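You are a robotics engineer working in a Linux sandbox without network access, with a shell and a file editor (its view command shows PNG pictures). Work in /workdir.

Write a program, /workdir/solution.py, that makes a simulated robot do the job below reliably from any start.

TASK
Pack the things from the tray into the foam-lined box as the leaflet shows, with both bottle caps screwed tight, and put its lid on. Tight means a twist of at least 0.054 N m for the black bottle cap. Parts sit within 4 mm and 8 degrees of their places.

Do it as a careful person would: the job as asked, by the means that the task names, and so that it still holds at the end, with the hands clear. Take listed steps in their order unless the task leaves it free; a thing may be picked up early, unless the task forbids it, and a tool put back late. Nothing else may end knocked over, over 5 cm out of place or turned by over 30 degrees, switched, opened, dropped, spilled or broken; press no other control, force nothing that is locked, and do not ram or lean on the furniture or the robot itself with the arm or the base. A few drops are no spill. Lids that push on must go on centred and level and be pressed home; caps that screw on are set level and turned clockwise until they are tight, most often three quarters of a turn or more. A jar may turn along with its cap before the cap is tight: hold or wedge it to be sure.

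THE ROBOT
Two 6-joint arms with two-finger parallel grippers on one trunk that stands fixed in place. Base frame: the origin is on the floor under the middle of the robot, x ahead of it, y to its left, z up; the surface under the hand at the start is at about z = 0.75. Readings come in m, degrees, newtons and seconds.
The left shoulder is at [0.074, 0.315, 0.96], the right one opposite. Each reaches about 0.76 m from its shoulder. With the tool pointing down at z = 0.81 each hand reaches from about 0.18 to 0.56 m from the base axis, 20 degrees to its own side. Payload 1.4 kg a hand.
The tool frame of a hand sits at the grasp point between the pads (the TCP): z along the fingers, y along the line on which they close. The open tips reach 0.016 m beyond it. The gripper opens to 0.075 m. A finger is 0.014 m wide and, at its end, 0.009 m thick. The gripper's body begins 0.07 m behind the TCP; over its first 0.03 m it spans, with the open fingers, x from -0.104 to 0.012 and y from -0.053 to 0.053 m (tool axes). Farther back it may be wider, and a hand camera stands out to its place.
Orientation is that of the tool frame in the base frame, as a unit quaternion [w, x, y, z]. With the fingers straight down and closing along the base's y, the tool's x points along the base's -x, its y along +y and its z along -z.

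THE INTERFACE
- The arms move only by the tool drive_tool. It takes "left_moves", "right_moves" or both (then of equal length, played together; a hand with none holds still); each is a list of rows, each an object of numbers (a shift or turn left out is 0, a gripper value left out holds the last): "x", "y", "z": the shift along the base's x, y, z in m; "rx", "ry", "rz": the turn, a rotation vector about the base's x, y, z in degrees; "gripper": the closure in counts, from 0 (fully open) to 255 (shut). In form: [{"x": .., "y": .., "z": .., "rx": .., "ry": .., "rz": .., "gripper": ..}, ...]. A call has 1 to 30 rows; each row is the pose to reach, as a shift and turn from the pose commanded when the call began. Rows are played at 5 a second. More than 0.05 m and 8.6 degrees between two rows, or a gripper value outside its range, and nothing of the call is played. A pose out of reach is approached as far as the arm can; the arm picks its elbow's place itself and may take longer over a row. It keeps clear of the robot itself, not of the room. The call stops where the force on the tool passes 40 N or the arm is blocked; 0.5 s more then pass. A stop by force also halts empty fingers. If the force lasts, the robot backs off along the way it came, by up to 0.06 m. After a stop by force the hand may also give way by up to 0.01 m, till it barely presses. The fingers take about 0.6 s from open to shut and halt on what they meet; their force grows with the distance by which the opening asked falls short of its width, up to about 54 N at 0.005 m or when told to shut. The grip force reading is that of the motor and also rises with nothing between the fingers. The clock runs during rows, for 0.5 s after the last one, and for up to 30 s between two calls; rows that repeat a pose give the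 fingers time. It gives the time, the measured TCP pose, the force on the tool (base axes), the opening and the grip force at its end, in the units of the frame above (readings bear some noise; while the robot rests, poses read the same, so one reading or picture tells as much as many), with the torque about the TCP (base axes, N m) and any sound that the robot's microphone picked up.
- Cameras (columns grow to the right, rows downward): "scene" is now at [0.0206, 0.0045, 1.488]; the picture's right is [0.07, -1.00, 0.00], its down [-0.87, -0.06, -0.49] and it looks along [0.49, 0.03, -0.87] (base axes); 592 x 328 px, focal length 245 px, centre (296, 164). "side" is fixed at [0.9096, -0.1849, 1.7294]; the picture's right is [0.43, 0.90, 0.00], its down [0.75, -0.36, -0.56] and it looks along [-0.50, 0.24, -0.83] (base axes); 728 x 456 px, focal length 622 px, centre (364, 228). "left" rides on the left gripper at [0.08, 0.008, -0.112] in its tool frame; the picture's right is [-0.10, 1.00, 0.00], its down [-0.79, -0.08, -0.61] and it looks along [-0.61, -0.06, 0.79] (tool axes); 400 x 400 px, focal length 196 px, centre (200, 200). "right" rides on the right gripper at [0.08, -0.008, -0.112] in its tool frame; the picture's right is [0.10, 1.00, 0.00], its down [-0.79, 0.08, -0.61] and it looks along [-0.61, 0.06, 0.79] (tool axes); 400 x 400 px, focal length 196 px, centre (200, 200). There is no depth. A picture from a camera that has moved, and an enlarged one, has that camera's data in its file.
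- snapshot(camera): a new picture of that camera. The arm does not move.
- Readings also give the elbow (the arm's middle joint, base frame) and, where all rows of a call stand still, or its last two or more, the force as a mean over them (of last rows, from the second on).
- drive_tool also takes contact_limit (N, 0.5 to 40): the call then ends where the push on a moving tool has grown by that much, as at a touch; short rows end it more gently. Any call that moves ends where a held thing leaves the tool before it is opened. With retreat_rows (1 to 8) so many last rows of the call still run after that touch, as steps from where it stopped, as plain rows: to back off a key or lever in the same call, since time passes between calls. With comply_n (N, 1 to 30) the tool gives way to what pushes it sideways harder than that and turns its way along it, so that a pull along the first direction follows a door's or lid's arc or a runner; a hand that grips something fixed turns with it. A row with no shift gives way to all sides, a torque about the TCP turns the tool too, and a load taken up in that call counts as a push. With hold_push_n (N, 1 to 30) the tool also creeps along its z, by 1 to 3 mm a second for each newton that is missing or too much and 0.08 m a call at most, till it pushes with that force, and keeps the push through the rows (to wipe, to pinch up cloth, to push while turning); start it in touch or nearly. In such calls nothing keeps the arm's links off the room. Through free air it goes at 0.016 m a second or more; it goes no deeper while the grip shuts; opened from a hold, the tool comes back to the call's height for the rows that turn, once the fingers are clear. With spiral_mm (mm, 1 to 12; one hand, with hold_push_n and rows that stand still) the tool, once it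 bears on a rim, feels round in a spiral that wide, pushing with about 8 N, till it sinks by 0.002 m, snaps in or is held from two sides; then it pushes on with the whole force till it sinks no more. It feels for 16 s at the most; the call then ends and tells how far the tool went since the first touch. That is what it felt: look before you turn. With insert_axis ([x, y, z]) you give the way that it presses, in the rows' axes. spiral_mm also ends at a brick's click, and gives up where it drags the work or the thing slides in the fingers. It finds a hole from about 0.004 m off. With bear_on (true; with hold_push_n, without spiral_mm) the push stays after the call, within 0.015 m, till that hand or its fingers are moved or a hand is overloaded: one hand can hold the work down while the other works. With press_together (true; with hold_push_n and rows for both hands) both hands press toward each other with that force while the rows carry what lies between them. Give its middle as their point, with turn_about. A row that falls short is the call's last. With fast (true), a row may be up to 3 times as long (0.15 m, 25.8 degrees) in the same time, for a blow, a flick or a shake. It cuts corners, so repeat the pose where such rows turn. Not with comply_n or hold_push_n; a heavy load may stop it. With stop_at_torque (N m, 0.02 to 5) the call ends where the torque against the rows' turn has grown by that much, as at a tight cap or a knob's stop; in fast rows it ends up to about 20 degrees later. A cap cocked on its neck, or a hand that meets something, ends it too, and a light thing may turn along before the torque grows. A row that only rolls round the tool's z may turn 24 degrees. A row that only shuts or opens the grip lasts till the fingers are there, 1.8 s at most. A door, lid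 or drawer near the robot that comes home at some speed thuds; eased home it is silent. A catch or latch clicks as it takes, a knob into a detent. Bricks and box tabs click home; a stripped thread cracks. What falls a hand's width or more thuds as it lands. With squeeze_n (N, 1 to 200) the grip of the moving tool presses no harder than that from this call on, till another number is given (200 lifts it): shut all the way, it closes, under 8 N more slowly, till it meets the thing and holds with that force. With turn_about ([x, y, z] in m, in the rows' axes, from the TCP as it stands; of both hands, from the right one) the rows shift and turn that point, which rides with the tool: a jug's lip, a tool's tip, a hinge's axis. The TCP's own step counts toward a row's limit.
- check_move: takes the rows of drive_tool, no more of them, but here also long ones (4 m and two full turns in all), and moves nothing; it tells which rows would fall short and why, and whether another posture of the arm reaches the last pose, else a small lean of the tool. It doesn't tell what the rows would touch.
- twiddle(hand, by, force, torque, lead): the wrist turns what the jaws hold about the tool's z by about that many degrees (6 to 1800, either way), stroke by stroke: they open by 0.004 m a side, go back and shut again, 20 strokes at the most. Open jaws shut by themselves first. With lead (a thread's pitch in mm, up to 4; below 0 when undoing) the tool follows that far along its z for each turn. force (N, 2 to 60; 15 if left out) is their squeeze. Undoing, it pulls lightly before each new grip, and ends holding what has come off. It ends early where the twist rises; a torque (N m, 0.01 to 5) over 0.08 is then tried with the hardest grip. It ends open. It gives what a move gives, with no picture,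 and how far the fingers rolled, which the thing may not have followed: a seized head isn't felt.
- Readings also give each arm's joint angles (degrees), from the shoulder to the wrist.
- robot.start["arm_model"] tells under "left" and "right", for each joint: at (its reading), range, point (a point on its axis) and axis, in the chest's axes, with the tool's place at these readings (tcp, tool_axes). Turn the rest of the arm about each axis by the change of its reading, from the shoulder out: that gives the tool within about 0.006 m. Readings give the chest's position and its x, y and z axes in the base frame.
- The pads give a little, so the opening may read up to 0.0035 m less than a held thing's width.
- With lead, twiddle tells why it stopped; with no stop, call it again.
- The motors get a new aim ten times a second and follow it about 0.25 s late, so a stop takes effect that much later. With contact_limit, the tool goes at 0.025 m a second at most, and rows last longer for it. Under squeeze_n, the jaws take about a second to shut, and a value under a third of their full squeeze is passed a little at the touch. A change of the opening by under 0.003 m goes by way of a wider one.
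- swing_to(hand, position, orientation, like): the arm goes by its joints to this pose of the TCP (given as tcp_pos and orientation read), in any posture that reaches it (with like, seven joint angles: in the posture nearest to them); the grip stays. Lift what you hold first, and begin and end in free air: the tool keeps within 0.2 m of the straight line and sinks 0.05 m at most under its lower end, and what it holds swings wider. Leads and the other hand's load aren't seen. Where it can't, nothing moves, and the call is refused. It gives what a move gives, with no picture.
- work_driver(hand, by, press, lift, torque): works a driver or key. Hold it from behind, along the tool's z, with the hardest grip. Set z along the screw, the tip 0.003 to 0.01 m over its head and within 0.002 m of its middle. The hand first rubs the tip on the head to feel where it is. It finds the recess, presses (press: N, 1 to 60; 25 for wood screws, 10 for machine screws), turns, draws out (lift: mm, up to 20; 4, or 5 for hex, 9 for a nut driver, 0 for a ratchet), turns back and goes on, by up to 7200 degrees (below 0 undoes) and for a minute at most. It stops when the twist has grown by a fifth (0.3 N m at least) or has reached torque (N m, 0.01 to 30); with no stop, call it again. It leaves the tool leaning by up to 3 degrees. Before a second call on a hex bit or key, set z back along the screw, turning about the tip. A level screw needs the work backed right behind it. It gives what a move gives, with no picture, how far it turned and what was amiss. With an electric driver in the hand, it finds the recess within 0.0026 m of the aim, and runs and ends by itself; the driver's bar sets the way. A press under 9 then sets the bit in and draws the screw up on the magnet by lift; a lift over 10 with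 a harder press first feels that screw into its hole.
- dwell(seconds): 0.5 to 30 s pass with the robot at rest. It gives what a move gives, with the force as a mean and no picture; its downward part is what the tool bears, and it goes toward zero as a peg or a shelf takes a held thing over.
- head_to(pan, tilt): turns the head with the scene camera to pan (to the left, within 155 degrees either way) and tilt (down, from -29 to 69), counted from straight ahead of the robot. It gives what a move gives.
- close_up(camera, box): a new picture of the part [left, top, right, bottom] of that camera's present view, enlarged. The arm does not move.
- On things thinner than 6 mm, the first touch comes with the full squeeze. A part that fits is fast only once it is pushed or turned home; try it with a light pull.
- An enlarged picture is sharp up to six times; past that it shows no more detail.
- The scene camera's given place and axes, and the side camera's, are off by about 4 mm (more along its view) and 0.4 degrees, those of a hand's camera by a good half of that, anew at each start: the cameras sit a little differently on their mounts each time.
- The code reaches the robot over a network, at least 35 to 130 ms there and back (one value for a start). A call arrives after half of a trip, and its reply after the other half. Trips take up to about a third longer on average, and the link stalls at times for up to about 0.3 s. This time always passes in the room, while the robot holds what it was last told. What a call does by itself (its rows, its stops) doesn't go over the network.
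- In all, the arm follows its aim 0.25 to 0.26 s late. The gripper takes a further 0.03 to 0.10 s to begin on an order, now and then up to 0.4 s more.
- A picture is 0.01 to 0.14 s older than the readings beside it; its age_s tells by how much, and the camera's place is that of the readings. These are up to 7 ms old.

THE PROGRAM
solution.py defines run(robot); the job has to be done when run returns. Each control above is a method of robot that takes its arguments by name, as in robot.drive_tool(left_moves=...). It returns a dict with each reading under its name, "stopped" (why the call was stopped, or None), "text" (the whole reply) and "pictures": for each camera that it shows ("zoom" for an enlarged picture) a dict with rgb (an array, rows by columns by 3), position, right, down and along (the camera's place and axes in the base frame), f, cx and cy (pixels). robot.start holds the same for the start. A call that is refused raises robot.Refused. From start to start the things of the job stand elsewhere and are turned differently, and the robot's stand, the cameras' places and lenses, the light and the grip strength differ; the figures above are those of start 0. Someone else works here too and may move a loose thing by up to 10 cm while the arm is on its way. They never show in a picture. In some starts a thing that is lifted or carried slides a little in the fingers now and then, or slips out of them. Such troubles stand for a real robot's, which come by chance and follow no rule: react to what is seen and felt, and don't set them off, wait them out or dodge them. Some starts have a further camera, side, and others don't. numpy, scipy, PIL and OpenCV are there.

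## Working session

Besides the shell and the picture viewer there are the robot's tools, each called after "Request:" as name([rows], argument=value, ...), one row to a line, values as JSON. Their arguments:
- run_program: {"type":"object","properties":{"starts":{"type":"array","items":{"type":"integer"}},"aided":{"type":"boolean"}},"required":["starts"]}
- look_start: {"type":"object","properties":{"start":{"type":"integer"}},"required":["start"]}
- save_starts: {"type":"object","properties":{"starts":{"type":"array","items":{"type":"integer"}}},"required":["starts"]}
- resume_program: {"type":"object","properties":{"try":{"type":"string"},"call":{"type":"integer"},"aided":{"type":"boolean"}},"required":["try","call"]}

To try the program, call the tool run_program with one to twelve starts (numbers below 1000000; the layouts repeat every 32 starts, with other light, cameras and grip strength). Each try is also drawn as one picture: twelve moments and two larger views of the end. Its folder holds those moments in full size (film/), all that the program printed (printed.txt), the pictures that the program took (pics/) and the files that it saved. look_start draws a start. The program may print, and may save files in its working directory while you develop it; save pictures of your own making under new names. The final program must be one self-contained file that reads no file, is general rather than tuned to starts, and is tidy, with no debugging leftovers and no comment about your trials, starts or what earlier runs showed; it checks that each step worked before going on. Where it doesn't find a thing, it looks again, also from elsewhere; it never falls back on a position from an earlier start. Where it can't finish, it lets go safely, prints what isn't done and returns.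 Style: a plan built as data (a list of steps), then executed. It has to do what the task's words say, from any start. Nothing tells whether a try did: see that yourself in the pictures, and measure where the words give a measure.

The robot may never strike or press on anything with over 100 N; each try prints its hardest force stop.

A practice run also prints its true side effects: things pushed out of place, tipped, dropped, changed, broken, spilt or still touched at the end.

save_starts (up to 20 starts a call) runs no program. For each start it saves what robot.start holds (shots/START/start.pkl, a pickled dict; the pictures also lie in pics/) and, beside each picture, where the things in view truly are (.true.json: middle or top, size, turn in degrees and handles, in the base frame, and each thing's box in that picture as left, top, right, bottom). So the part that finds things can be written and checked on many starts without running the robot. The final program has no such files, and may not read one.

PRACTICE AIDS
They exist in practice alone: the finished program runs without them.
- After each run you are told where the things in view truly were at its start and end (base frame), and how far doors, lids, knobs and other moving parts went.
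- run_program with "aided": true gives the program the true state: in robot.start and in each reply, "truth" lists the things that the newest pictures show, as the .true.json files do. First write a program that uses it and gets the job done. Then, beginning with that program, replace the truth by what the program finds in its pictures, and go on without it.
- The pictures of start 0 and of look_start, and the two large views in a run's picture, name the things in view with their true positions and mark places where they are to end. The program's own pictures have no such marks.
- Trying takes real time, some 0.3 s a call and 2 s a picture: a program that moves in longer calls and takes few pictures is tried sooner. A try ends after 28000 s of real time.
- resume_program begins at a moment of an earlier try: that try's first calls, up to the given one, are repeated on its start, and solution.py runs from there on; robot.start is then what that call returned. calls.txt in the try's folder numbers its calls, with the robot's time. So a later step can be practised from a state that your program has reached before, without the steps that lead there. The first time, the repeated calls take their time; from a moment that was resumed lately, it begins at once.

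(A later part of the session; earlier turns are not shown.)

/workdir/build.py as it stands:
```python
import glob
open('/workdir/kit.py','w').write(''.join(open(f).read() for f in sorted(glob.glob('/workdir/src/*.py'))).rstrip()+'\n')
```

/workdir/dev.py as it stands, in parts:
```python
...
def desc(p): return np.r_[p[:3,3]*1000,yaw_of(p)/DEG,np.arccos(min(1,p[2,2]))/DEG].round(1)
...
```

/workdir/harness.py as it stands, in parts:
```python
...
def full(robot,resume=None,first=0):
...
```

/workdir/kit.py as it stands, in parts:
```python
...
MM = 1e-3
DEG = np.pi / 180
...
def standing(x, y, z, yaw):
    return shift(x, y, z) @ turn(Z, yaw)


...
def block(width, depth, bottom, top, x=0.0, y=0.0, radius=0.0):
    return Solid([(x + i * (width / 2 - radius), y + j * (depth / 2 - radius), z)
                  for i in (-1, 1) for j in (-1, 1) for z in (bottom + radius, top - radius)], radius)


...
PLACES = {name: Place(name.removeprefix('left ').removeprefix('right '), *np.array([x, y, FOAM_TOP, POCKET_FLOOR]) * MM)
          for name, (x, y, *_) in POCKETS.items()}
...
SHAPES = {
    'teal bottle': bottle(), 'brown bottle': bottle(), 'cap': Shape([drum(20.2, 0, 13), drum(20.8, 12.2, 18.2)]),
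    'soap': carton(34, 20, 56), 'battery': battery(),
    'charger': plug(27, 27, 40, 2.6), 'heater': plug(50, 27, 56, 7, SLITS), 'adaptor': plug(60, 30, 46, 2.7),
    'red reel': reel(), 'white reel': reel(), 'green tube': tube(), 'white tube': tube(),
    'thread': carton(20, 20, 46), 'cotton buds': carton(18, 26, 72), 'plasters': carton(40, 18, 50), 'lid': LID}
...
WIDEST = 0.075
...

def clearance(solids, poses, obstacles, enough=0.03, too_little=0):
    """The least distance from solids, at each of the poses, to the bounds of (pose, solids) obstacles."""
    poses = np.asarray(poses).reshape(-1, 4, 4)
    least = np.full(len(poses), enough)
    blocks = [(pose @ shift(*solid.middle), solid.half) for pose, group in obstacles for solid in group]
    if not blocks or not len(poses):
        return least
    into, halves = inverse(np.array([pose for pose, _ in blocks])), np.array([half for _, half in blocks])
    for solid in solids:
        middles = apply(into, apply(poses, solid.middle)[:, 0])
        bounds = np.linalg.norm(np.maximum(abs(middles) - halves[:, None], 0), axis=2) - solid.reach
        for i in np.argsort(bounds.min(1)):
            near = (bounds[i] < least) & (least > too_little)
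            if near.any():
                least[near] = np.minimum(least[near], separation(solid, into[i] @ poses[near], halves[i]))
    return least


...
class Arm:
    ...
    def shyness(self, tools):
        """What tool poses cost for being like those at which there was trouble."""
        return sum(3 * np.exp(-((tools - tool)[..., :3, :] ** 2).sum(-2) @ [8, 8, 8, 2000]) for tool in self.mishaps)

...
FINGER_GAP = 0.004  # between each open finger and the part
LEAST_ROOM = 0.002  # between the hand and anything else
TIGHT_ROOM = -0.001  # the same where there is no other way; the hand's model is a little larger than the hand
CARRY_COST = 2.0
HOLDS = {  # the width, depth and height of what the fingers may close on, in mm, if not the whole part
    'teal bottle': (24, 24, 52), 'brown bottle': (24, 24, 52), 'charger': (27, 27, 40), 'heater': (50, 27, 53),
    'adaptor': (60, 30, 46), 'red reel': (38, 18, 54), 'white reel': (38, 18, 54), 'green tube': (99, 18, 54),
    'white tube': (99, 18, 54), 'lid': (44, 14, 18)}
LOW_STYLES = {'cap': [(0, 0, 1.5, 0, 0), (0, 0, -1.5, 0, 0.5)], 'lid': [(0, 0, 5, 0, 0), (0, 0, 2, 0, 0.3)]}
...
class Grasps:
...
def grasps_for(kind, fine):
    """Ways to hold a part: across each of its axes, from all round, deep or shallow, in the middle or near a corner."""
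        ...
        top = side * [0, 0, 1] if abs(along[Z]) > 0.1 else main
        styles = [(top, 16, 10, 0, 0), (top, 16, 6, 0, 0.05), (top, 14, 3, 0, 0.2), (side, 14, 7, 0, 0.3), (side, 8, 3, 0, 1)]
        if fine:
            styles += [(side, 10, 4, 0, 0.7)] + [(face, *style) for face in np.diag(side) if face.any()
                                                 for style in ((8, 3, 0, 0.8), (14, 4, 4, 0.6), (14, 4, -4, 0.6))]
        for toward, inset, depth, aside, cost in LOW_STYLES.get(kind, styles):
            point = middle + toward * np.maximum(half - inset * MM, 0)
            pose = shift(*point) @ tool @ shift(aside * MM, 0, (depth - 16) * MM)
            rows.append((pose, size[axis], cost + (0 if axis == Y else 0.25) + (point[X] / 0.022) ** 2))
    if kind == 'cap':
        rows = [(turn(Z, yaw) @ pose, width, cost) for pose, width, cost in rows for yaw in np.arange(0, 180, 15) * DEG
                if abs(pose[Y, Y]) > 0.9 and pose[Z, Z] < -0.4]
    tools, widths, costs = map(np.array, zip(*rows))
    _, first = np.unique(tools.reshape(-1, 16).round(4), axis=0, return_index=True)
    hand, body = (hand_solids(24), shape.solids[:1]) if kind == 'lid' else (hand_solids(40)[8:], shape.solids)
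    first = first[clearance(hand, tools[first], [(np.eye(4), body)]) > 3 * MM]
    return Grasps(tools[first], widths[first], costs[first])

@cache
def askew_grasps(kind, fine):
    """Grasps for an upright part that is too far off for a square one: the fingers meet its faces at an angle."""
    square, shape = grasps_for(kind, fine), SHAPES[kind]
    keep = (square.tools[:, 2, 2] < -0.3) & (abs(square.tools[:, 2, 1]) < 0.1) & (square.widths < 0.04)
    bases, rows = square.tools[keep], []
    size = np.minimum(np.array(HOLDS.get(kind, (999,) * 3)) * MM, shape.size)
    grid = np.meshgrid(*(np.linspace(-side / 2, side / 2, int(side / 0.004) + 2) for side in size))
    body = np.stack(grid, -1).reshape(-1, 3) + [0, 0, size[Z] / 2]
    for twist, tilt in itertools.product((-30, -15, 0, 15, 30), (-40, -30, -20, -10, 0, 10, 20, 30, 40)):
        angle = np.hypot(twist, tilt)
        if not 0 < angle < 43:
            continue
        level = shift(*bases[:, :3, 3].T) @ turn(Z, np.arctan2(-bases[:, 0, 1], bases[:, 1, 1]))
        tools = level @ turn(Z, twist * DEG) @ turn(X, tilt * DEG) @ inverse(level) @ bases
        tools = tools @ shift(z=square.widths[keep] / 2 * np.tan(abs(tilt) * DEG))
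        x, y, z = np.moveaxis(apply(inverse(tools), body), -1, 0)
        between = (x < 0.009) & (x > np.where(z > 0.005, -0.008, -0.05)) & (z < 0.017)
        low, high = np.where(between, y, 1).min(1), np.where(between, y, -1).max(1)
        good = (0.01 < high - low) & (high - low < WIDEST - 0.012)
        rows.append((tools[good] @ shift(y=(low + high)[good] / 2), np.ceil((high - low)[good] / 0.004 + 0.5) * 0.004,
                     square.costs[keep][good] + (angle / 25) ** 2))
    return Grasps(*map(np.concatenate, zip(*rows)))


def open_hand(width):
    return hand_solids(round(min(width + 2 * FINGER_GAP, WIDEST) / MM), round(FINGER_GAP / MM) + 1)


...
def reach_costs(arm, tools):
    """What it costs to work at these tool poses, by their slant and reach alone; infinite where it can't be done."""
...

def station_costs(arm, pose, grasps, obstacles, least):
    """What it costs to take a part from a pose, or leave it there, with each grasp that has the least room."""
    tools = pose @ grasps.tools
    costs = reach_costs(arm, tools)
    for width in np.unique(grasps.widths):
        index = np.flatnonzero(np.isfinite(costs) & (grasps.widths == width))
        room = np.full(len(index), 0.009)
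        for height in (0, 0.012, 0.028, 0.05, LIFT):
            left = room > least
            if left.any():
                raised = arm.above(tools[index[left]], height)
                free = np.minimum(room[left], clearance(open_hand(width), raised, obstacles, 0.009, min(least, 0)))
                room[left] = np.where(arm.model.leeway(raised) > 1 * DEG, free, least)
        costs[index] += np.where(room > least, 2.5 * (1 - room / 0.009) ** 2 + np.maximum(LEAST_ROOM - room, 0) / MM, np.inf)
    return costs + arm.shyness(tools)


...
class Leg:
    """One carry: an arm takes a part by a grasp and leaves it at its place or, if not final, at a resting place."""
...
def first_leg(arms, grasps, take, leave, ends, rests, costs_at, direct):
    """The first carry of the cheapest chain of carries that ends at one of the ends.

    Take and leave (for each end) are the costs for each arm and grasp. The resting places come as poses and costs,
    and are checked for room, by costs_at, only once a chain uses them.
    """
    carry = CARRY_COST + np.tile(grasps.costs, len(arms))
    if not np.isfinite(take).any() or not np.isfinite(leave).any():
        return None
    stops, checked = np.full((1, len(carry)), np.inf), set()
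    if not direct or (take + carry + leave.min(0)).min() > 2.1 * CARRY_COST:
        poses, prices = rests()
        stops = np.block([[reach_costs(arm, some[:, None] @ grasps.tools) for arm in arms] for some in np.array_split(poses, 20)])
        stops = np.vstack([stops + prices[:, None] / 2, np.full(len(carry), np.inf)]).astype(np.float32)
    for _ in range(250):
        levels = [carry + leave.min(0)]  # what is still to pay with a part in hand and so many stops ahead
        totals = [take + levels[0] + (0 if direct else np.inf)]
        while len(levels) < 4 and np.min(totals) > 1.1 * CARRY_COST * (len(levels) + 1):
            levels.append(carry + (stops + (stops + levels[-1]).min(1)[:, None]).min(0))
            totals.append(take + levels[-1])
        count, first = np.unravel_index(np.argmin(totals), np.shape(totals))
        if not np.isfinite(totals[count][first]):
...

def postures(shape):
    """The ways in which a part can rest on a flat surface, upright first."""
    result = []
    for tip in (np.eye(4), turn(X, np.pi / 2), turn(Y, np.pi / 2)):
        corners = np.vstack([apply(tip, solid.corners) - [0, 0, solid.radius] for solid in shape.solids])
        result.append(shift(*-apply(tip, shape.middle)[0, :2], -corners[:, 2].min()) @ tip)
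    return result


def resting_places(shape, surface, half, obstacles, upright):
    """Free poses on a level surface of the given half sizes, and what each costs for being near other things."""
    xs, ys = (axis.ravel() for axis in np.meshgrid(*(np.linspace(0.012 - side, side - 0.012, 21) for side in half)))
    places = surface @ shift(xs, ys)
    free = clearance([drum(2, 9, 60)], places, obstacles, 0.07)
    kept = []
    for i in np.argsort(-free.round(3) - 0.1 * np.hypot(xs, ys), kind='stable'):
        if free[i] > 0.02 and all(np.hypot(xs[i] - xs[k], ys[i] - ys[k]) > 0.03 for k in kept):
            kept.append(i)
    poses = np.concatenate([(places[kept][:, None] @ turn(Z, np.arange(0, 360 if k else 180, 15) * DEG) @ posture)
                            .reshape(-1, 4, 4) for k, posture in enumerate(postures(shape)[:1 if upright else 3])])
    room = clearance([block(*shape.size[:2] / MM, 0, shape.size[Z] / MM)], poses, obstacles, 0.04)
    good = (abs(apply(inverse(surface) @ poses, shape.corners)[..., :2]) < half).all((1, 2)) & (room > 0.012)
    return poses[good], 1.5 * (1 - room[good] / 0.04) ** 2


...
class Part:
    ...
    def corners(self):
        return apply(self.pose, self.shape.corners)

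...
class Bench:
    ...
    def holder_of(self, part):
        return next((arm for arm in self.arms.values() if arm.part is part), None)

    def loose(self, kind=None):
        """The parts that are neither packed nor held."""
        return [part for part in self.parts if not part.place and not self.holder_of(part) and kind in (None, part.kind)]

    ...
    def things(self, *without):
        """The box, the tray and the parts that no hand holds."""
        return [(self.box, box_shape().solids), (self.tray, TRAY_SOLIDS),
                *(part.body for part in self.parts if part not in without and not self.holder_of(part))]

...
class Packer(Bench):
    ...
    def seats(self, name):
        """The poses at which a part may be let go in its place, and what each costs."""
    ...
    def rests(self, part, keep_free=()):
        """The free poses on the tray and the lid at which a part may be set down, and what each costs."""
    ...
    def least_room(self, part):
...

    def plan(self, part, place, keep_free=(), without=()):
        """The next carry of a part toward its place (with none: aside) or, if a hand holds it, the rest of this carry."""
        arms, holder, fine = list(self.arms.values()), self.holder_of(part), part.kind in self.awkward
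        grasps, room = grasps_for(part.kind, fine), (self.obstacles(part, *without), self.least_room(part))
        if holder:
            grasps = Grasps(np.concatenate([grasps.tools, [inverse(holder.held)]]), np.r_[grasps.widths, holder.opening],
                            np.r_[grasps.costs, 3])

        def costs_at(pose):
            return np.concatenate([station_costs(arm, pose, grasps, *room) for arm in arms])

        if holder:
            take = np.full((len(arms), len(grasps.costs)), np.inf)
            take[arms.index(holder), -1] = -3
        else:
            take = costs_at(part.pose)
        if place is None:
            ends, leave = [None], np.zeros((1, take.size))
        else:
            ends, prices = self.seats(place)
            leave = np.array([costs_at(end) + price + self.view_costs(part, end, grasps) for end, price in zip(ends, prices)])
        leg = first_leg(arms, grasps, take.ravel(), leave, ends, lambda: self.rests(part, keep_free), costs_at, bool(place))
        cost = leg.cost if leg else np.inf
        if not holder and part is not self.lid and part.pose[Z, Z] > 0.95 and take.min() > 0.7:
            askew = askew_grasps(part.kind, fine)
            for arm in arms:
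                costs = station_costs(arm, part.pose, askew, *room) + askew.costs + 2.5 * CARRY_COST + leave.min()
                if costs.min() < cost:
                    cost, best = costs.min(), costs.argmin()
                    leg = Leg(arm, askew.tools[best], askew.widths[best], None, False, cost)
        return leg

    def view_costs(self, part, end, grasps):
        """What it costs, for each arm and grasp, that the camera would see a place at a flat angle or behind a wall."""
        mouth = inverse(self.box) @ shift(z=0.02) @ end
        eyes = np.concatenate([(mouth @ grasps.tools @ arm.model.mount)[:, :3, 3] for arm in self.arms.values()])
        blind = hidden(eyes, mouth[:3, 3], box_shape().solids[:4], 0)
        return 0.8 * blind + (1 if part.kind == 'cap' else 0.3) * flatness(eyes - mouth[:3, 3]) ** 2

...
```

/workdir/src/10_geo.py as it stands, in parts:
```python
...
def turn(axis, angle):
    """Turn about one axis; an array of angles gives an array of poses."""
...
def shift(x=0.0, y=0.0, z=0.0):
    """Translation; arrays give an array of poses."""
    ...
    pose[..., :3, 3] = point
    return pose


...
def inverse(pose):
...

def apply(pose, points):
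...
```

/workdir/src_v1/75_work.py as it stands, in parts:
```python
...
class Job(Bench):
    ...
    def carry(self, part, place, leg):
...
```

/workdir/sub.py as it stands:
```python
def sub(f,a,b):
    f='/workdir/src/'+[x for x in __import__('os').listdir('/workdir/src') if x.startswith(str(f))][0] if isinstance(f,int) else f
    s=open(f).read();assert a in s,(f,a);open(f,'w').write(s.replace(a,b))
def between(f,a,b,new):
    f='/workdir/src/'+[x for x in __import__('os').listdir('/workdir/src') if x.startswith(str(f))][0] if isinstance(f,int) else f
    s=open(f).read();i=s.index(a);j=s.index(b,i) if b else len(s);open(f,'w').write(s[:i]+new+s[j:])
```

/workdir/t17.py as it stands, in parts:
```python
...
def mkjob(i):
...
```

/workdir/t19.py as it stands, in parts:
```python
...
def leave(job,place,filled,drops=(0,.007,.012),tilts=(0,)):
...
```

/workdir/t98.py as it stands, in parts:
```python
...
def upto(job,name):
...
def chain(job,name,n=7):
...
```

```bash
cd /workdir; python - <<'E'
from sub import *
between(60,'@cache\ndef askew_grasps','def open_hand','''@cache
def askew_grasps(kind, fine, up):
    """Grasps for a part that no square one reaches: the fingers meet its faces at an angle. Up is one of its axes."""
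    square, shape, resting = grasps_for(kind, fine), SHAPES[kind], np.eye(4)
    resting[:3, :3] = Rotation.align_vectors([[0, 0, 1]], [up])[0].as_matrix()
    bases, rows = resting @ square.tools, []
    keep = (bases[:, Z, Z] < -0.3) & (abs(bases[:, Z, Y]) < 0.1) & (square.widths < (0.04 if up[Z] else 0.055))
    bases, size = bases[keep], np.minimum(np.array(HOLDS.get(kind, (999,) * 3)) * MM, shape.size)
    body = np.meshgrid(*(np.linspace(-side / 2, side / 2, int(side / 0.004) + 2) for side in size))
    body = apply(resting @ shift(z=size[Z] / 2), np.stack(body, -1).reshape(-1, 3))
    for twist, tilt in itertools.product((-30, -15, 0, 15, 30), (-40, -30, -20, -10, 0, 10, 20, 30, 40)):
        angle = np.hypot(twist, tilt)
        if not 0 < angle < 43:
            continue
        level = shift(*bases[:, :3, 3].T) @ turn(Z, np.arctan2(-bases[:, 0, 1], bases[:, 1, 1]))
        tools = level @ turn(Z, twist * DEG) @ turn(X, tilt * DEG) @ inverse(level) @ bases
        tools = tools @ shift(z=square.widths[keep] / 2 * np.tan(abs(tilt) * DEG))
        x, y, z = np.moveaxis(apply(inverse(tools), body), -1, 0)
        between = (x < 0.009) & (x > np.where(z > 0.005, -0.008, -0.05)) & (z < 0.017)
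        low, high = np.where(between, y, 1).min(1), np.where(between, y, -1).max(1)
        good = (0.01 < high - low) & (high - low < WIDEST - 0.012)
        rows.append((inverse(resting) @ tools[good] @ shift(y=(low + high)[good] / 2),
                     np.ceil((high - low)[good] / 0.004 + 0.5) * 0.004, square.costs[keep][good] + (angle / 25) ** 2))
    return Grasps(*map(np.concatenate, zip(*rows)))


''')
sub(60,"""'green tube': (99, 18, 54),
    'white tube': (99, 18, 54),""","""'green tube': (30, 18, 54),
    'white tube': (30, 18, 54),""")
sub(60,"""            rows.append((pose, size[axis], cost + (0 if axis == Y else 0.25) + (point[X] / 0.022) ** 2))
""","""            edgewise = 0 if axis == Y else 3 if 'tube' in kind else 0.25
            rows.append((pose, size[axis], cost + edgewise + (point[X] / 0.022) ** 2))
""")
between(75,"        cost = leg.cost if leg else np.inf\n","    def view_costs",'''        cost, up = leg.cost if leg else np.inf, part.pose[Z, :3]
        if not holder and part is not self.lid and abs(up).max() > 0.95 and take.min() > 0.7:
            askew = askew_grasps(part.kind, fine, tuple(up.round()))
            carries = 2.5 if up[Z] > 0.95 else 5.5
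            for arm in arms:
                costs = station_costs(arm, part.pose, askew, *room) + askew.costs + carries * CARRY_COST + leave.min()
                if costs.min(initial=np.inf) < cost:
                    cost, best = costs.min(), costs.argmin()
                    leg = Leg(arm, askew.tools[best], askew.widths[best], None, False, cost)
        return leg

''')
E
python build.py; (timeout 560 python t98.py 1 'teal bottle' soap charger adaptor heater > o1.txt 2>&1 &); timeout 560 python t98.py 2 'red reel' 'green tube' thread plasters 'cotton buds' > o2.txt 2>&1; cat o1.txt o2.txt
```

```text
teal bottle 1 layout 15 r 0.51  L30x*>z L15x~>y L10y*~>z L15x>y L0ux>y L45x>z L0x.  107s
red reel 1 layout 28 r 0.55  L15x~>y L15ux>z R0y.  81s
red reel 2 layout 1 r 0.39  L45y>z L30y.  36s
green tube 1 layout 30 r 0.37  L45x>z L15y.  6s
green tube 2 layout 13 r 0.34  L45y>z L15y.  8s
thread 1 layout 18 r 0.30  L30ux>z R15uy.  34s
```

```bash
cd /workdir; ps aux | grep -c "t98"; cat > t99.py <<'E'
from t98 import *
import kit
fl=kit.first_leg
def logged(arms,grasps,take,leave,ends,rests,costs_at,direct):
    n=[0,0];t0=time.process_time();P=[]
    def c(p):
        n[0]+=1;t=time.process_time();r=costs_at(p);n[1]+=time.process_time()-t;P.append(('xyz'[abs(p[2,:3]).argmax()],int(np.isfinite(r).sum())));return r
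    r=fl(arms,grasps,take,leave,ends,rests,c,direct)
    if np.isfinite(take).any(): print('   first_leg grasps',len(grasps.tools),'take',np.isfinite(take).sum(),'leave',np.isfinite(leave).any(0).sum(),'checked',n[0],r and round(float(r.cost),1),'%.0fs (%.0f in costs_at)'%(time.process_time()-t0,n[1]),Counter(a for a,b in P),flush=True)
    return r
kit.first_leg=logged
rng=np.random.default_rng(int(sys.argv[1]))
for name in sys.argv[3:]:
  for k in (1,2):
    while True:
        i=int(rng.integers(32));job=mkjob(i);upto(job,name);part=job.loose(PLACES[name].kind)[0]
        for o in job.loose(part.kind)[1:]: job.parts.remove(o)
        part.pose=standing(*part.pose[:2,3]+rng.normal(0,.02,2),part.pose[2,3],rng.uniform(0,7))@postures(part.shape)[k]
        if clearance(part.shape.solids,shift(z=.002)@part.pose,job.things(part))[0]>0.0005: break
print(name,i,desc(part.pose),len(job.rests(part)[0]),flush=True)
print(chain(job,name))
E
(timeout 240 python t99.py 1 0 'teal bottle' > o1.txt 2>&1 &);  timeout 240 python t99.py 2 0 'red reel' 'green tube' thread > o2.txt 2>&1; cut -c1-170 o1.txt o2.txt
```

```text
1
teal bottle 8 [305.5 447.5 766.  -57.8  90. ] 1596
   first_leg grasps 480 take 26 leave 174 checked 351 None 58s (45 in costs_at) Counter({'x': 182, 'z': 169})
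   first_leg grasps 480 take 26 leave 174 checked 334 9.0 52s (40 in costs_at) Counter({'x': 181, 'z': 153})
   first_leg grasps 480 take 26 leave 174 checked 339 None 55s (43 in costs_at) Counter({'x': 182, 'z': 157})
thread 16 [366.4 297.9 764.  -81.8  90. ] 3462
   first_leg grasps 720 take 5 leave 10 checked 342 None 136s (68 in costs_at) Counter({'x': 250, 'z': 92})
```

```bash
cd /workdir; python - <<'E'
from sub import *
sub(60,'''def station_costs(arm, pose, grasps, obstacles, least):''','''def crowding(room, least):
    """What it costs to work with so little room."""
    costs = 2.5 * np.maximum(1 - room / AMPLE_ROOM, 0) ** 2 + np.maximum(LEAST_ROOM - room, 0) / MM
    return np.where(room > least, costs, np.inf)


def station_costs(arm, pose, grasps, obstacles, least):''')
sub(60,"room = np.full(len(index), 0.009)","room = np.full(len(index), AMPLE_ROOM)")
sub(60,"raised, obstacles, 0.009, min(least, 0)))","raised, obstacles, AMPLE_ROOM, min(least, 0)))")
sub(60,"""        costs[index] += np.where(room > least, 2.5 * (1 - room / 0.009) ** 2 + np.maximum(LEAST_ROOM - room, 0) / MM, np.inf)
    return costs + arm.shyness(tools)
""",'''        costs[index] += crowding(room, least)
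    return costs + arm.shyness(tools)


def rough_costs(arms, shape, poses, grasps, least):
    """The same at many resting places, for each arm and grasp, with nothing in the way but the surface."""
    costs = np.full((len(arms), len(poses), len(grasps.tools)), np.inf, np.float32)
    _, firsts, stances = np.unique(poses[:, Z, :3].round(), axis=0, return_index=True, return_inverse=True)
    for stance, pose in enumerate(poses[firsts]):
        room = np.array([lowest(open_hand(width), tool) for tool, width in zip(pose @ grasps.tools, grasps.widths)])
        near = crowding(room - lowest(shape.solids, pose), least)
        good = np.flatnonzero(np.isfinite(near))
        for some in np.array_split(np.flatnonzero(stances == stance), 10):
            for arm, table in zip(arms, costs):
                table[np.ix_(some, good)] = reach_costs(arm, poses[some, None] @ grasps.tools[good]) + near[good]
    return np.hstack(costs)
''')
sub(60,"""LEAST_ROOM = 0.002  # between the hand and anything else
""","""AMPLE_ROOM, LEAST_ROOM = 0.009, 0.002   # between the hand and anything else
""")
sub(60,"""The resting places come as poses and costs,
    and are checked for room, by costs_at, only once a chain uses them.""","""The resting places come as poses, prices and
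    rough costs, and are checked for room, by costs_at, only once a chain uses them.""")
sub(60,"""        poses, prices = rests()
        stops = np.block([[reach_costs(arm, some[:, None] @ grasps.tools) for arm in arms] for some in np.array_split(poses, 20)])
""","""        poses, prices, stops = rests()
""")
sub(60,"""        corners = np.vstack([apply(tip, solid.corners) - [0, 0, solid.radius] for solid in shape.solids])
        result.append(shift(*-apply(tip, shape.middle)[0, :2], -corners[:, 2].min()) @ tip)
""","""        result.append(shift(*-apply(tip, shape.middle)[0, :2], -lowest(shape.solids, tip)) @ tip)
""")
between(60,'def postures(shape):','def resting_places','''def postures(shape):
    """The ways in which a part can rest on a flat surface, upright first."""
    return [shift(*-apply(tip, shape.middle)[0, :2], -lowest(shape.solids, tip)) @ tip
            for tip in (np.eye(4), turn(X, np.pi / 2), turn(Y, np.pi / 2))]


''')
sub(45,'''def clearance(solids''','''def lowest(solids, pose):
    return min((solid.corners @ pose[Z, :3]).min() - solid.radius for solid in solids) + pose[Z, 3]


def clearance(solids''')
between(75,"    def plan(self, part","        cost, up = leg.cost",'''    def plan(self, part, place, keep_free=(), without=()):
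        """The next carry of a part toward its place (with none: aside) or, if it is held, the rest of this carry."""
        arms, holder, fine = list(self.arms.values()), self.holder_of(part), part.kind in self.awkward
        grasps, obstacles, least = grasps_for(part.kind, fine), self.obstacles(part, *without), self.least_room(part)
        if holder:
            grasps = Grasps(np.concatenate([grasps.tools, [inverse(holder.held)]]),
                            np.r_[grasps.widths, holder.opening], np.r_[grasps.costs, 3])

        def costs_at(pose):
            return np.concatenate([station_costs(arm, pose, grasps, obstacles, least) for arm in arms])

        def rests():
            poses, prices = self.rests(part, keep_free)
            return poses, prices, rough_costs(arms, part.shape, poses, grasps, least)

        if holder:
            take = np.full((len(arms), len(grasps.costs)), np.inf)
            take[arms.index(holder), -1] = -3
        else:
            take = costs_at(part.pose)
        if place is None:
            ends, leave = [None], np.zeros((1, take.size))
        else:
            ends, prices = self.seats(place)
            leave = np.array([costs_at(end) + self.view_costs(part, end, grasps) for end in ends]) + prices[:, None]
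        leg = first_leg(arms, grasps, take.ravel(), leave, ends, rests, costs_at, bool(place))
''')
sub(75,"""                costs = station_costs(arm, part.pose, askew, *room) + askew.costs + carries * CARRY_COST + leave.min()
""","""                costs = station_costs(arm, part.pose, askew, obstacles, least) + askew.costs
                costs += carries * CARRY_COST + leave.min()
""")
E
python build.py; (timeout 400 python t98.py 1 'teal bottle' soap charger adaptor heater > o1.txt 2>&1 &); timeout 400 python t98.py 2 'red reel' 'green tube' thread plasters 'cotton buds' > o2.txt 2>&1; cat o1.txt o2.txt
```

```text
teal bottle 1 layout 15 r 0.51  L30x*>z L15x~>y L10y*~>z L15x>y L0ux>y L45x>z L0x.  89s
red reel 1 layout 28 r 0.55  L15x~>y L45x>z L30y.  16s
red reel 2 layout 1 r 0.39  L45y>z L30y.  17s
green tube 1 layout 30 r 0.37  L45x>z L15y.  8s
green tube 2 layout 13 r 0.34  L45y>z L15y.  8s
thread 1 layout 18 r 0.30  L30ux>z R15uy.  9s
thread 2 layout 16 r 0.31  L15y>x L30uy>z R0y.  15s
plasters 1 layout 13 r 0.38  L45x>z L15y.  11s
plasters 2 layout 2 r 0.45  L45y>z L15y.  11s
cotton buds 1 layout 16 r 0.49  L45x>z L0y.  8s
cotton buds 2 layout 1 r 0.31  L0uy>x L45y>z L15y.  14s
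```

```bash
cd /workdir && ls && wc -l src/*.py && cat harness.py && python final.py -l
```

```text
__pycache__
aided.py
build.py
colours.pkl
dev.py
e1.py
e10.py
e11.py
e12.py
e2.py
e3.py
errs.npy
final.py
final_solution.py
fitted.pkl
harness.py
k0.py
kit.py
lib.py
m103.pkl
mont.py
o1.txt
o2.txt
pics
rep.py
rr.py
runs
sets.pkl
sf.py
shots
solution.py
src
src_v1
src_v2
src_v3
src_v4
src_v5
start0
sub.py
t1.py
t10.py
t100.py
t101.py
t11.py
t12.py
t13.py
t14.py
t15.py
t16.py
t17.py
t18.py
t19.py
t2.py
t20.py
t21.py
t22.py
t23.py
t24.py
t25.py
t26.py
t27.py
t3.py
t30.py
t31.py
t32.py
t33.py
t34.py
t35.py
t4.py
t40.py
t41.py
t42.py
t43.py
t44.py
t45.py
t46.py
t47.py
t48.py
t5.py
t50.py
t51.py
t52.py
t53.py
t54.py
t55.py
t56.py
t57.py
t58.py
t59.py
t6.py
t60.py
t61.py
t62.py
t63.py
t64.py
t65.py
t66.py
t67.py
t68.py
t69.py
t7.py
t70.py
t71.py
t72.py
t73.py
t74.py
t75.py
t8.py
t80.py
t81.py
t82.py
t83.py
t84.py
t85.py
t86.py
t87.py
t88.py
t89.py
t9.py
t90.py
t91.py
t92.py
t93.py
t94.py
t95.py
t96.py
t97.py
t98.py
t99.py
truth.py
v
v008.pkl
vis0.py
   167 src/10_geo.py
    98 src/20_shape.py
   110 src/30_cat.py
   228 src/40_see.py
    42 src/45_room.py
    86 src/50_arm.py
   232 src/55_move.py
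   220 src/60_plan.py
   158 src/62_find.py
   367 src/70_job.py
   372 src/75_work.py
   200 src/80_run.py
    20 src/99_dev.py
  2300 total
import sys,pickle,time,traceback,os
sys.path.insert(0,'/workdir')
os.environ.setdefault('OMP_NUM_THREADS','1');os.environ.setdefault('OPENBLAS_NUM_THREADS','1')
import numpy as np,cv2
cv2.setNumThreads(1)
import kit
from kit import *
np.set_printoptions(precision=3,suppress=True,linewidth=220)
class Rec:
    """Wraps the robot; appends every call and reply to rec.pkl (pictures stay in pics/)."""
    def __init__(s,robot):
        s._r=robot;s.start=robot.start;s.Refused=robot.Refused;s.n=0;s.t=0;s.last=robot.start
        with open('rec.pkl','wb') as f: pickle.dump((0,'start',{},strip(robot.start)),f)
    def __getattr__(s,name):
        if name.startswith('_'): raise AttributeError(name)
        def call(**k):
            r=getattr(s._r,name)(**k);s.n+=1;s.t=r.get('t',s.t);s.last=r
            with open('rec.pkl','ab') as f: pickle.dump((s.n,name,k,strip(r)),f)
            return r
        return call
def strip(r):
    r=dict(r)
    if r.get('pictures'): r['pictures']={c:{k:v for k,v in p.items() if k!='rgb'} for c,p in r['pictures'].items()}
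    return r
def setup(robot):
    R=Rec(robot);open('log.txt','w').close();open('views.pkl','wb').close()
    def LOG(*w):
        with open('log.txt','a') as f: print('[%d %.0fs %.0fc]'%(R.n,R.t,time.process_time()),*w,file=f)
    kit.LOG=LOG
    look=kit.Arm.look
    def logged(s,*a,**k):
        v=look(s,*a,**k);v.n=R.n
        with open('views.pkl','ab') as f: pickle.dump(dict(n=R.n,side=s.side,tag=getattr(R,'__dict__').get('tag'),pose=v.pose,tool=s.tool,opening=s.opening,joints=s.joints,f=v.focal,c=v.centre),f)
        return v
    kit.Arm.look=logged
    return R,LOG
def save(job,name):
    r=job.robot;job.robot=None
    for a in job.arms.values(): a.robot=None
    pickle.dump(job,open(name,'wb'))
    job.robot=r
    for a in job.arms.values(): a.robot=r
def SHOW(view,shape,pose):
    with open('fits.pkl','ab') as f: pickle.dump((getattr(view,'n',0),next((k for k,s in SHAPES.items() if s is shape),'box'),pose),f)
kit.SHOW=SHOW
KIND={'brown bath':'brown bottle','teal mouth':'teal bottle','blue trave':'battery','pink soap ':'soap','black trav':'adaptor','white mat ':'heater','orange cub':'charger','white cabl':'white reel','red cable ':'red reel','white show':'white tube','green hand':'green tube','yellow pla':'plasters','purple cot':'cotton buds','beige thre':'thread'}
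def truthparts(T):
    out=[]
    for t in T:
        k=KIND.get(t['name'][:10])
        if k is None: continue
        p=standing(*t['centre'][:2],t['foot_top_z'][0],t['yaw']*DEG)
        out.append(Part(k,p@postures(SHAPES[k])[1] if t['tilt']>45 else p))
    return out
def load(name,R):
    job=pickle.load(open(name,'rb'));job.robot=R
    for a in job.arms.values(): a.robot=R
    return job
def full(robot,resume=None,first=0):
    R,LOG=setup(robot);attempt=kit.attempt;count=[first]
    def logged(job,title,*actions):
        R.tag=title[:14];LOG('==',title,len(actions))
        try: ok=attempt(job,title,*actions)
        except Exception:
            LOG('CRASH',traceback.format_exc()[-900:]);raise
        if ok and title!='let go':
            count[0]+=1;save(job,f'job{count[0]}.pkl');LOG('saved',count[0])
        return ok
    kit.attempt=logged
    if resume:
        job=load(resume,R);kit.Job=lambda robot:job;kit.PLAN=kit.PLAN[first:]
    kit.run(R)
never used: ['force', 'torque']
undefined: []
unused in solve {'step'}
unused in scan {'score'}
2236 lines; over 120: 29
124     fingers = [block(8 - back, thick + travel_mm, upper, lower, (8 + back) / 2, side * (opening_mm + thick - travel_mm) / 2)
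121         found.append(refine(shape, expected @ to_pose(sigma @ steps[0]), views, sigma, slack, blockers, expected, grain))
121 ERROR_SIGMA = np.r_[np.array([0.7, 0.7, 1, 4, 3, 4]) * DEG, np.diag(spread(0.4, (15, 6, 6))), np.diag(spread(0.25, 2.5)),
127         return np.minimum(room, clearance(self.part.shape.solids, tools @ self.held, obstacles, enough)) if self.part else room
121                 picture = self.robot.close_up(camera=self.side, box=self.frame(pose, points, border))['pictures']['zoom']
126         styles = [(top, 16, 10, 0, 0), (top, 16, 6, 0, 0.05), (top, 14, 3, 0, 0.2), (side, 14, 7, 0, 0.3), (side, 8, 3, 0, 1)]
124     strain = 3 * np.maximum(1 - leeway / (10 * DEG), 0) ** 2 + (slant[upright] / (50 * DEG)) ** 2 * (1 + camera_up[upright])
121     across = unit(held[:3, :2] @ held[Y, :2]) if kind == 'cap' and axis != Z else held[:3, axis] * np.sign(held[Y, axis])
122 PAINTS = {  # brightness, red over green and yellow over blue, as logarithms against the tray's grey; spread of brightness
123     'charger': ['orange'], 'green tube': ['green'], 'plasters': ['yellow'], 'thread': ['beige'], 'brown bottle': ['brown'],
124         if unit((inverse(face) @ view.pose)[:3, 3])[Z] < 0.2 or not view.sees(band.reshape(-1, 3), blockers, -1 * MM).all():
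125         points, weights = self.slices[layer].reshape(self.ground.shape), np.reshape(self.open[layer], (-1, *self.room.shape))
124         return [shift(steps[a], steps[b]) @ poses[k] for k, a, b in peaks(scores.reshape(-1, len(steps), len(steps)), 2, 3)]
121         colours += [self.colour(COLOURS[kind], i, inner[None])[0][self.views[i].sees(inner, self.known)] for i in chosen]
121         return [part for part in self.parts if not part.place and not self.holder_of(part) and kind in (None, part.kind)]
127         held = [(arm.tool @ arm.held, arm.part.shape.solids) for arm in self.arms.values() if arm.part not in (None, *without)]
121         views = {camera: self.overview(camera) for camera in ('scene', 'side') if camera in self.robot.start['pictures']}
122         return self.tour(arm, grid(shift(*middle), (-0.18, 0.181), (-0.18, 0.181), 0.06).reshape(-1, 3) + [0, 0, 0.04], 3)
126         found = self.spot(LID, self.look_about(self.arms['right'], middle), middle, (0.2, 0.2), np.arange(-180, 0, 2.5) * DEG)
132         found = self.spot(self.box_edges(6), views, self.box[:3, 3], (0.14, 0.14), yaw_of(self.box) + np.arange(-45, 46, 2.5) * DEG)
123             grey = tone_of(views, grid(self.lid.pose @ shift(z=LID_TOP * MM), (-0.13, 0.13), (-0.09, 0.09), 0.01), 'white')
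125             fits.append(fit(TRAY, self.tray @ shift(x, y), views, spread((0.1, 0.1, 1.5), (12, 12, 1)), self.blockers()[2:]))
130         fits = [fit(part.shape, part.pose, [view], part.doubt((0.5, 0.5, 1.5), (1.5, 1.5, 1)), self.blockers()) for view in views]
125                     found = fit(part.shape, part.pose, [close_up], part.doubt((0.5, 0.5, 3), (3, 3, 2)), self.blockers(part))
122             fits = [fit(part.shape, arm.tool @ held, [view], lever(inverse(held) @ pads) @ spread(turns, shifts), screens)
128             aside = apply(turn(Z, np.arctan2(sight[Y], sight[X])), (along * np.clip(1.5 * flatness(sight), 1, 3), across, 0))[0]
133         stuck = max((fit(part.shape, shift(z=share * depth) @ home, views, spread((*tilts, 2), (2.5, 2, 0.2 * depth / MM)), blockers)
125             angle, stopped = self.twist(arm, cap, stroke, CAP_SQUEEZE + max(cap.turned - 4 * np.pi, 0), stop_at_torque=TWIST)
129         return found.support > 0.45 and found.pose[Z, 3] < self.box[Z, 3] + CAP_Z - 0.0005 and found.pose[Z, Z] > np.cos(6 * DEG)
```

```bash
cd /workdir && cat src/80_run.py src/99_dev.py
```

```text
# ---------------------------------------------------------------- caps, lid and recovery

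PITCH = 0.0025
CAP_Z, TIGHT_CAP_Z = 0.066, 0.062   # of a cap's foot in the box's frame, when it is set on and when it is tight
LEAST_TURN = 240 * DEG
CAP_SQUEEZE = 12        # N
TWIST = 0.07            # N m at which a stroke ends; the job asks for 0.054
CAP_WIDTH = 0.019       # leaves the open fingers a little less than the usual gap
STROKE_STEP = 6 * DEG


class Job(Packer):
    def stroke_for(self, cap):
        """The arm that can turn a cap farthest at one go, and its grasps along that stroke, clockwise."""
        yaws = -np.arange(0, 2 * np.pi, STROKE_STEP)
        pose = self.box @ shift(*(inverse(self.box) @ cap.pose)[:2, 3], TIGHT_CAP_Z)
        obstacles = self.obstacles(self.bottle_for(cap.place), *self.caps())
        strokes = []
        for arm, slant in itertools.product(self.arms.values(), np.array([0, 15, 30, -15, 45]) * DEG):
            tools = turn(Z, yaws) @ shift(z=0.0105) @ turn(Y, slant) @ shift(z=0.016) @ POINT_DOWN
            costs = station_costs(arm, pose, Grasps(tools, np.full(len(yaws), CAP_WIDTH), 0 * yaws), obstacles, 0.003)
            good = np.tile(np.isfinite(costs) & (arm.model.leeway(pose @ tools) > 5 * DEG), 2)
            for first in range(len(yaws)):
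                length = np.argmin(good[first:])
                strokes.append((min(length * STROKE_STEP, 150 * DEG) - 2 * abs(slant) + 0.001 * length, length, arm,
                                np.roll(tools, -first, 0)[:length]))
        _, length, arm, tools = max(strokes, key=lambda stroke: stroke[0] - 9 * (stroke[1] < 7))
        if length < 7:
            raise Trouble('no hand can turn the cap')
        return arm, inverse(cap.pose) @ shift(z=cap.pose[Z, 3] - pose[Z, 3]) @ pose @ tools

    def caps(self):
        return [part for part in self.parts if part.kind == 'cap' and part.place]

    def twist(self, arm, cap, stroke, squeeze, **options):
        """Grips a cap, turns it along a stroke and goes back open; gives the clockwise angle and why it ended."""
        arm.settle(cap.pose @ stroke[0], 0.001)
        arm.grip(0, squeeze)
        if abs(arm.opening - cap.shape.size[X]) > 0.005:
            arm.grip(CAP_WIDTH + 2 * FINGER_GAP)
            cap.place = None
            self.forget(cap)
            raise Lost('the cap is not on its bottle')
        start = arm.tool  # dev
        angles = -np.unwrap(yaw_of(stroke @ inverse(stroke[0])))
        path = arm.model.joints(shift(z=-0.0015 - PITCH * angles / (2 * np.pi)) @ cap.pose @ stroke)
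        stopped = arm.drive(subdivide([arm.joints, *path[1:], path[-1]]), gain=0, **options)
        reached = np.linalg.norm(path - arm.joints, axis=1).argmin()
        LOG(' twist', round(angles[reached] / DEG), (stopped or '')[:45], D(start, arm.tool), arm.torque, arm.force, arm.opening, [t for t in TEXT(arm.text) if 'stopped' not in t])
        if stopped:
            centre = shift(*cap.pose[:3, 3])
            eased = centre @ turn(Z, 4 * DEG) @ inverse(centre) @ arm.tool
            arm.drive(subdivide([arm.joints, arm.model.joints(eased)]), gain=0)
        arm.grip(CAP_WIDTH + 2 * FINGER_GAP)
        cap.turned += angles[reached]
        cap.pose[Z, 3] = self.box[Z, 3] + max(CAP_Z - PITCH * max(cap.turned, 0) / (2 * np.pi), TIGHT_CAP_Z)
        arm.drive(subdivide([arm.joints, *arm.model.joints(cap.pose @ stroke[reached::-1])]))
        return angles[reached], stopped

    def screw_on(self, name):
        """Sets a cap on its bottle and turns it until two strokes in a row end at the twist that makes it tight.

        The light grip slips before the thread can be harmed. A cap that jams early is undone, to be set on anew.
        """
        self.pack(name)
        cap, stalls = self.packed(name), 0
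        arm, stroke = self.stroke_for(cap)
        LOG('screw', arm.side, len(stroke) * STROKE_STEP / DEG, np.arccos(-stroke[0][2, 2].clip(-1, 1)) / DEG)
        self.reach_round(arm, cap, stroke[0], CAP_WIDTH)
        for _ in range(4 + int(8 * np.pi / (len(stroke) * STROKE_STEP))):
            angle, stopped = self.twist(arm, cap, stroke, CAP_SQUEEZE + max(cap.turned - 4 * np.pi, 0), stop_at_torque=TWIST)
            if stopped and 'torque' not in stopped:
                raise Trouble(f'the hand was stopped at the cap: {stopped}')
            stalls = 0 if not stopped else stalls + 1 if angle < 40 * DEG else 1
            if stalls == 2:
                break
        jammed = stalls < 2 or cap.turned < LEAST_TURN
        if jammed or not self.sits_down(arm, cap):
            self.unscrew(arm, cap, stroke)
            raise Trouble(f'the {name} did not get tight')

    def sits_down(self, arm, cap):
        """Whether a cap shows level, and as far down on its bottle as a tight one."""
        arm.rise()
        view = arm.look(cap.corners, 0.06)
        self.check_box([view], cap.pose, spread((0.3, 0.3, 3), (3, 3, 1)))
        found = fit(cap.shape, cap.pose, [view], spread(2, (0.7, 0.7, 3)), self.blockers(cap))
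        LOG(' screwed', round(cap.turned / DEG), round(found.support, 2), D(cap.pose, found.pose), (inverse(self.box) @ found.pose)[:3, 3] / MM)
        SHOW(view, cap.shape, found.pose)
        return found.support > 0.45 and found.pose[Z, 3] < self.box[Z, 3] + CAP_Z - 0.0005 and found.pose[Z, Z] > np.cos(6 * DEG)

    def unscrew(self, arm, cap, stroke):
        self.reach_round(arm, cap, stroke[-1], CAP_WIDTH)
        cap.turned = min(cap.turned, 4 * np.pi)
        for _ in range(2 + int(cap.turned / (len(stroke) * STROKE_STEP))):
            self.twist(arm, cap, stroke[::-1], 2 * CAP_SQUEEZE)
        cap.place, cap.turned = None, 0

    def inspect(self):
        """Makes sure, before the lid hides them, where the box is and that the parts are still in their places."""
        arm, parts = self.arms['right'], [part for part in self.parts if part.place]
        views = self.tour(arm, np.array([apply(part.pose, part.shape.middle)[0] for part in parts]), 4)
        self.check_box(views, self.box, spread((0.1, 0.1, 1), (4, 4, 1)))
        for part in parts:
            found = refine(part.shape, part.pose, views, spread(2, 1.5), 2 * MM, self.blockers(part))
            LOG(' inspect', part.place, round(found.support, 2), found.count, D(part.pose, found.pose))
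            if found.count > 60 and found.support < 0.65 and part.kind != 'cap' and 'bottle' not in part.kind:
                self.check_seat(arm, part, part.place, inverse(self.box) @ part.pose, views)

    def close(self):
        self.pack(*POCKETS)
        if not self.holder():
            self.inspect()
        self.pack('lid')

    def uncover(self):
        """Takes a lid that is not home from the box back to the table."""
        self.errand, leg = (None, ()), self.plan(self.lid, None)
        if leg is None:
            raise Trouble('no hand can take the lid')
        self.pick(leg.arm, self.lid, leg)
        self.deliver(leg.arm, leg)

    def clear_hands(self):
        """Gives up a part that has slipped out, and takes the hands up from between things."""
        for arm in self.arms.values():
            if arm.part and arm.empty:
                self.forget(arm.part)
                arm.grip(2 * FINGER_GAP)
                arm.part = None
            if arm.room(arm.tool, self.surroundings())[0] < 0.005:
                arm.rise()

    def put_back(self):
        """Sets down what a hand still holds."""
        if arm := self.holder():
            self.look_at_hold(arm)
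            end = self.way_back(arm).end
            self.hover(arm, end @ inverse(arm.held))
            self.set_down(arm, end)

    def recover(self):
        """Finds out anew where things are, after a trouble."""
        self.clear_hands()
        if not self.surveys:
            return
        if not self.holder_of(self.lid):
            self.put_back()
        if self.loose('lid') and self.lid.pose[Z, 3] > TABLE_Z + 0.04:
            self.uncover()
        moved = self.follow_box()
        if self.loose('lid'):
            self.find_lid()
        if self.missing() or not moved and set(self.loose()) - {self.lid}:
            self.survey()


# ---------------------------------------------------------------- the plan

TRIES = 8
PLAN = [  # what each step is for, its method and the arguments
    ('find the box and calibrate the arms', Job.prepare, ()),
    ('find the lid', Job.find_lid, ()),
    ('find the parts', Job.survey, ()),
    ('pack the bottles', Job.pack, ('teal bottle', 'brown bottle')),
    ("screw on the teal bottle's cap", Job.screw_on, ('teal cap',)),
    ("screw on the brown bottle's cap", Job.screw_on, ('brown cap',)),
    ('pack the soap and the batteries', Job.pack, ('soap', 'left battery', 'right battery')),
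    ('pack the plugs', Job.pack, ('charger', 'adaptor', 'heater')),
    ('pack the reels', Job.pack, ('red reel', 'white reel')),
    ('pack the tubes', Job.pack, ('green tube', 'white tube')),
    ('pack the cartons', Job.pack, ('thread', 'plasters', 'cotton buds')),
    ('check the box and put the lid on', Job.close, ()),
    ('take the hands away', Job.park, ())]


def attempt(job, title, *actions):
    """Carries out some actions; tells whether they worked."""
    try:
        for action in actions:
            action()
    except (Trouble, job.robot.Refused, ValueError) as trouble:
        print(f'Trouble in "{title}": {trouble}')
        LOG('TROUBLE', title, repr(trouble), WHERE(trouble))
        return False
    return True


def run(robot):
    job = Job(robot)
    for number, (title, method, arguments) in enumerate(PLAN):
        step = partial(method, job, *arguments)
        if not (attempt(job, title, step) or any(attempt(job, title, job.recover, step) for _ in range(TRIES))):
            for action in (job.clear_hands, job.put_back, job.park):
                attempt(job, 'let go', action)
            print('Not done:', '; '.join(title for title, *_ in PLAN[number:]))
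            return
    print('The box is packed and closed.')


def LOG(*words):
    pass


def SHOW(*words):
    pass


def D(a, b):
    step = to_step(inverse(a) @ b)
    return '[%.1f %.1f %.1f | %.1f %.1f %.1f]' % (*step[3:] / MM, *step[:3] / DEG)


def TEXT(text):
    return [line for line in text.split('\n') if not line.startswith(('left_', 'right_', 'chest', 't:', 'right joints', 'left joints'))]


def WHERE(trouble):
    import traceback
    return '<'.join(f'{f.name}:{f.lineno}' for f in traceback.extract_tb(trouble.__traceback__)[::-1][:5])
```

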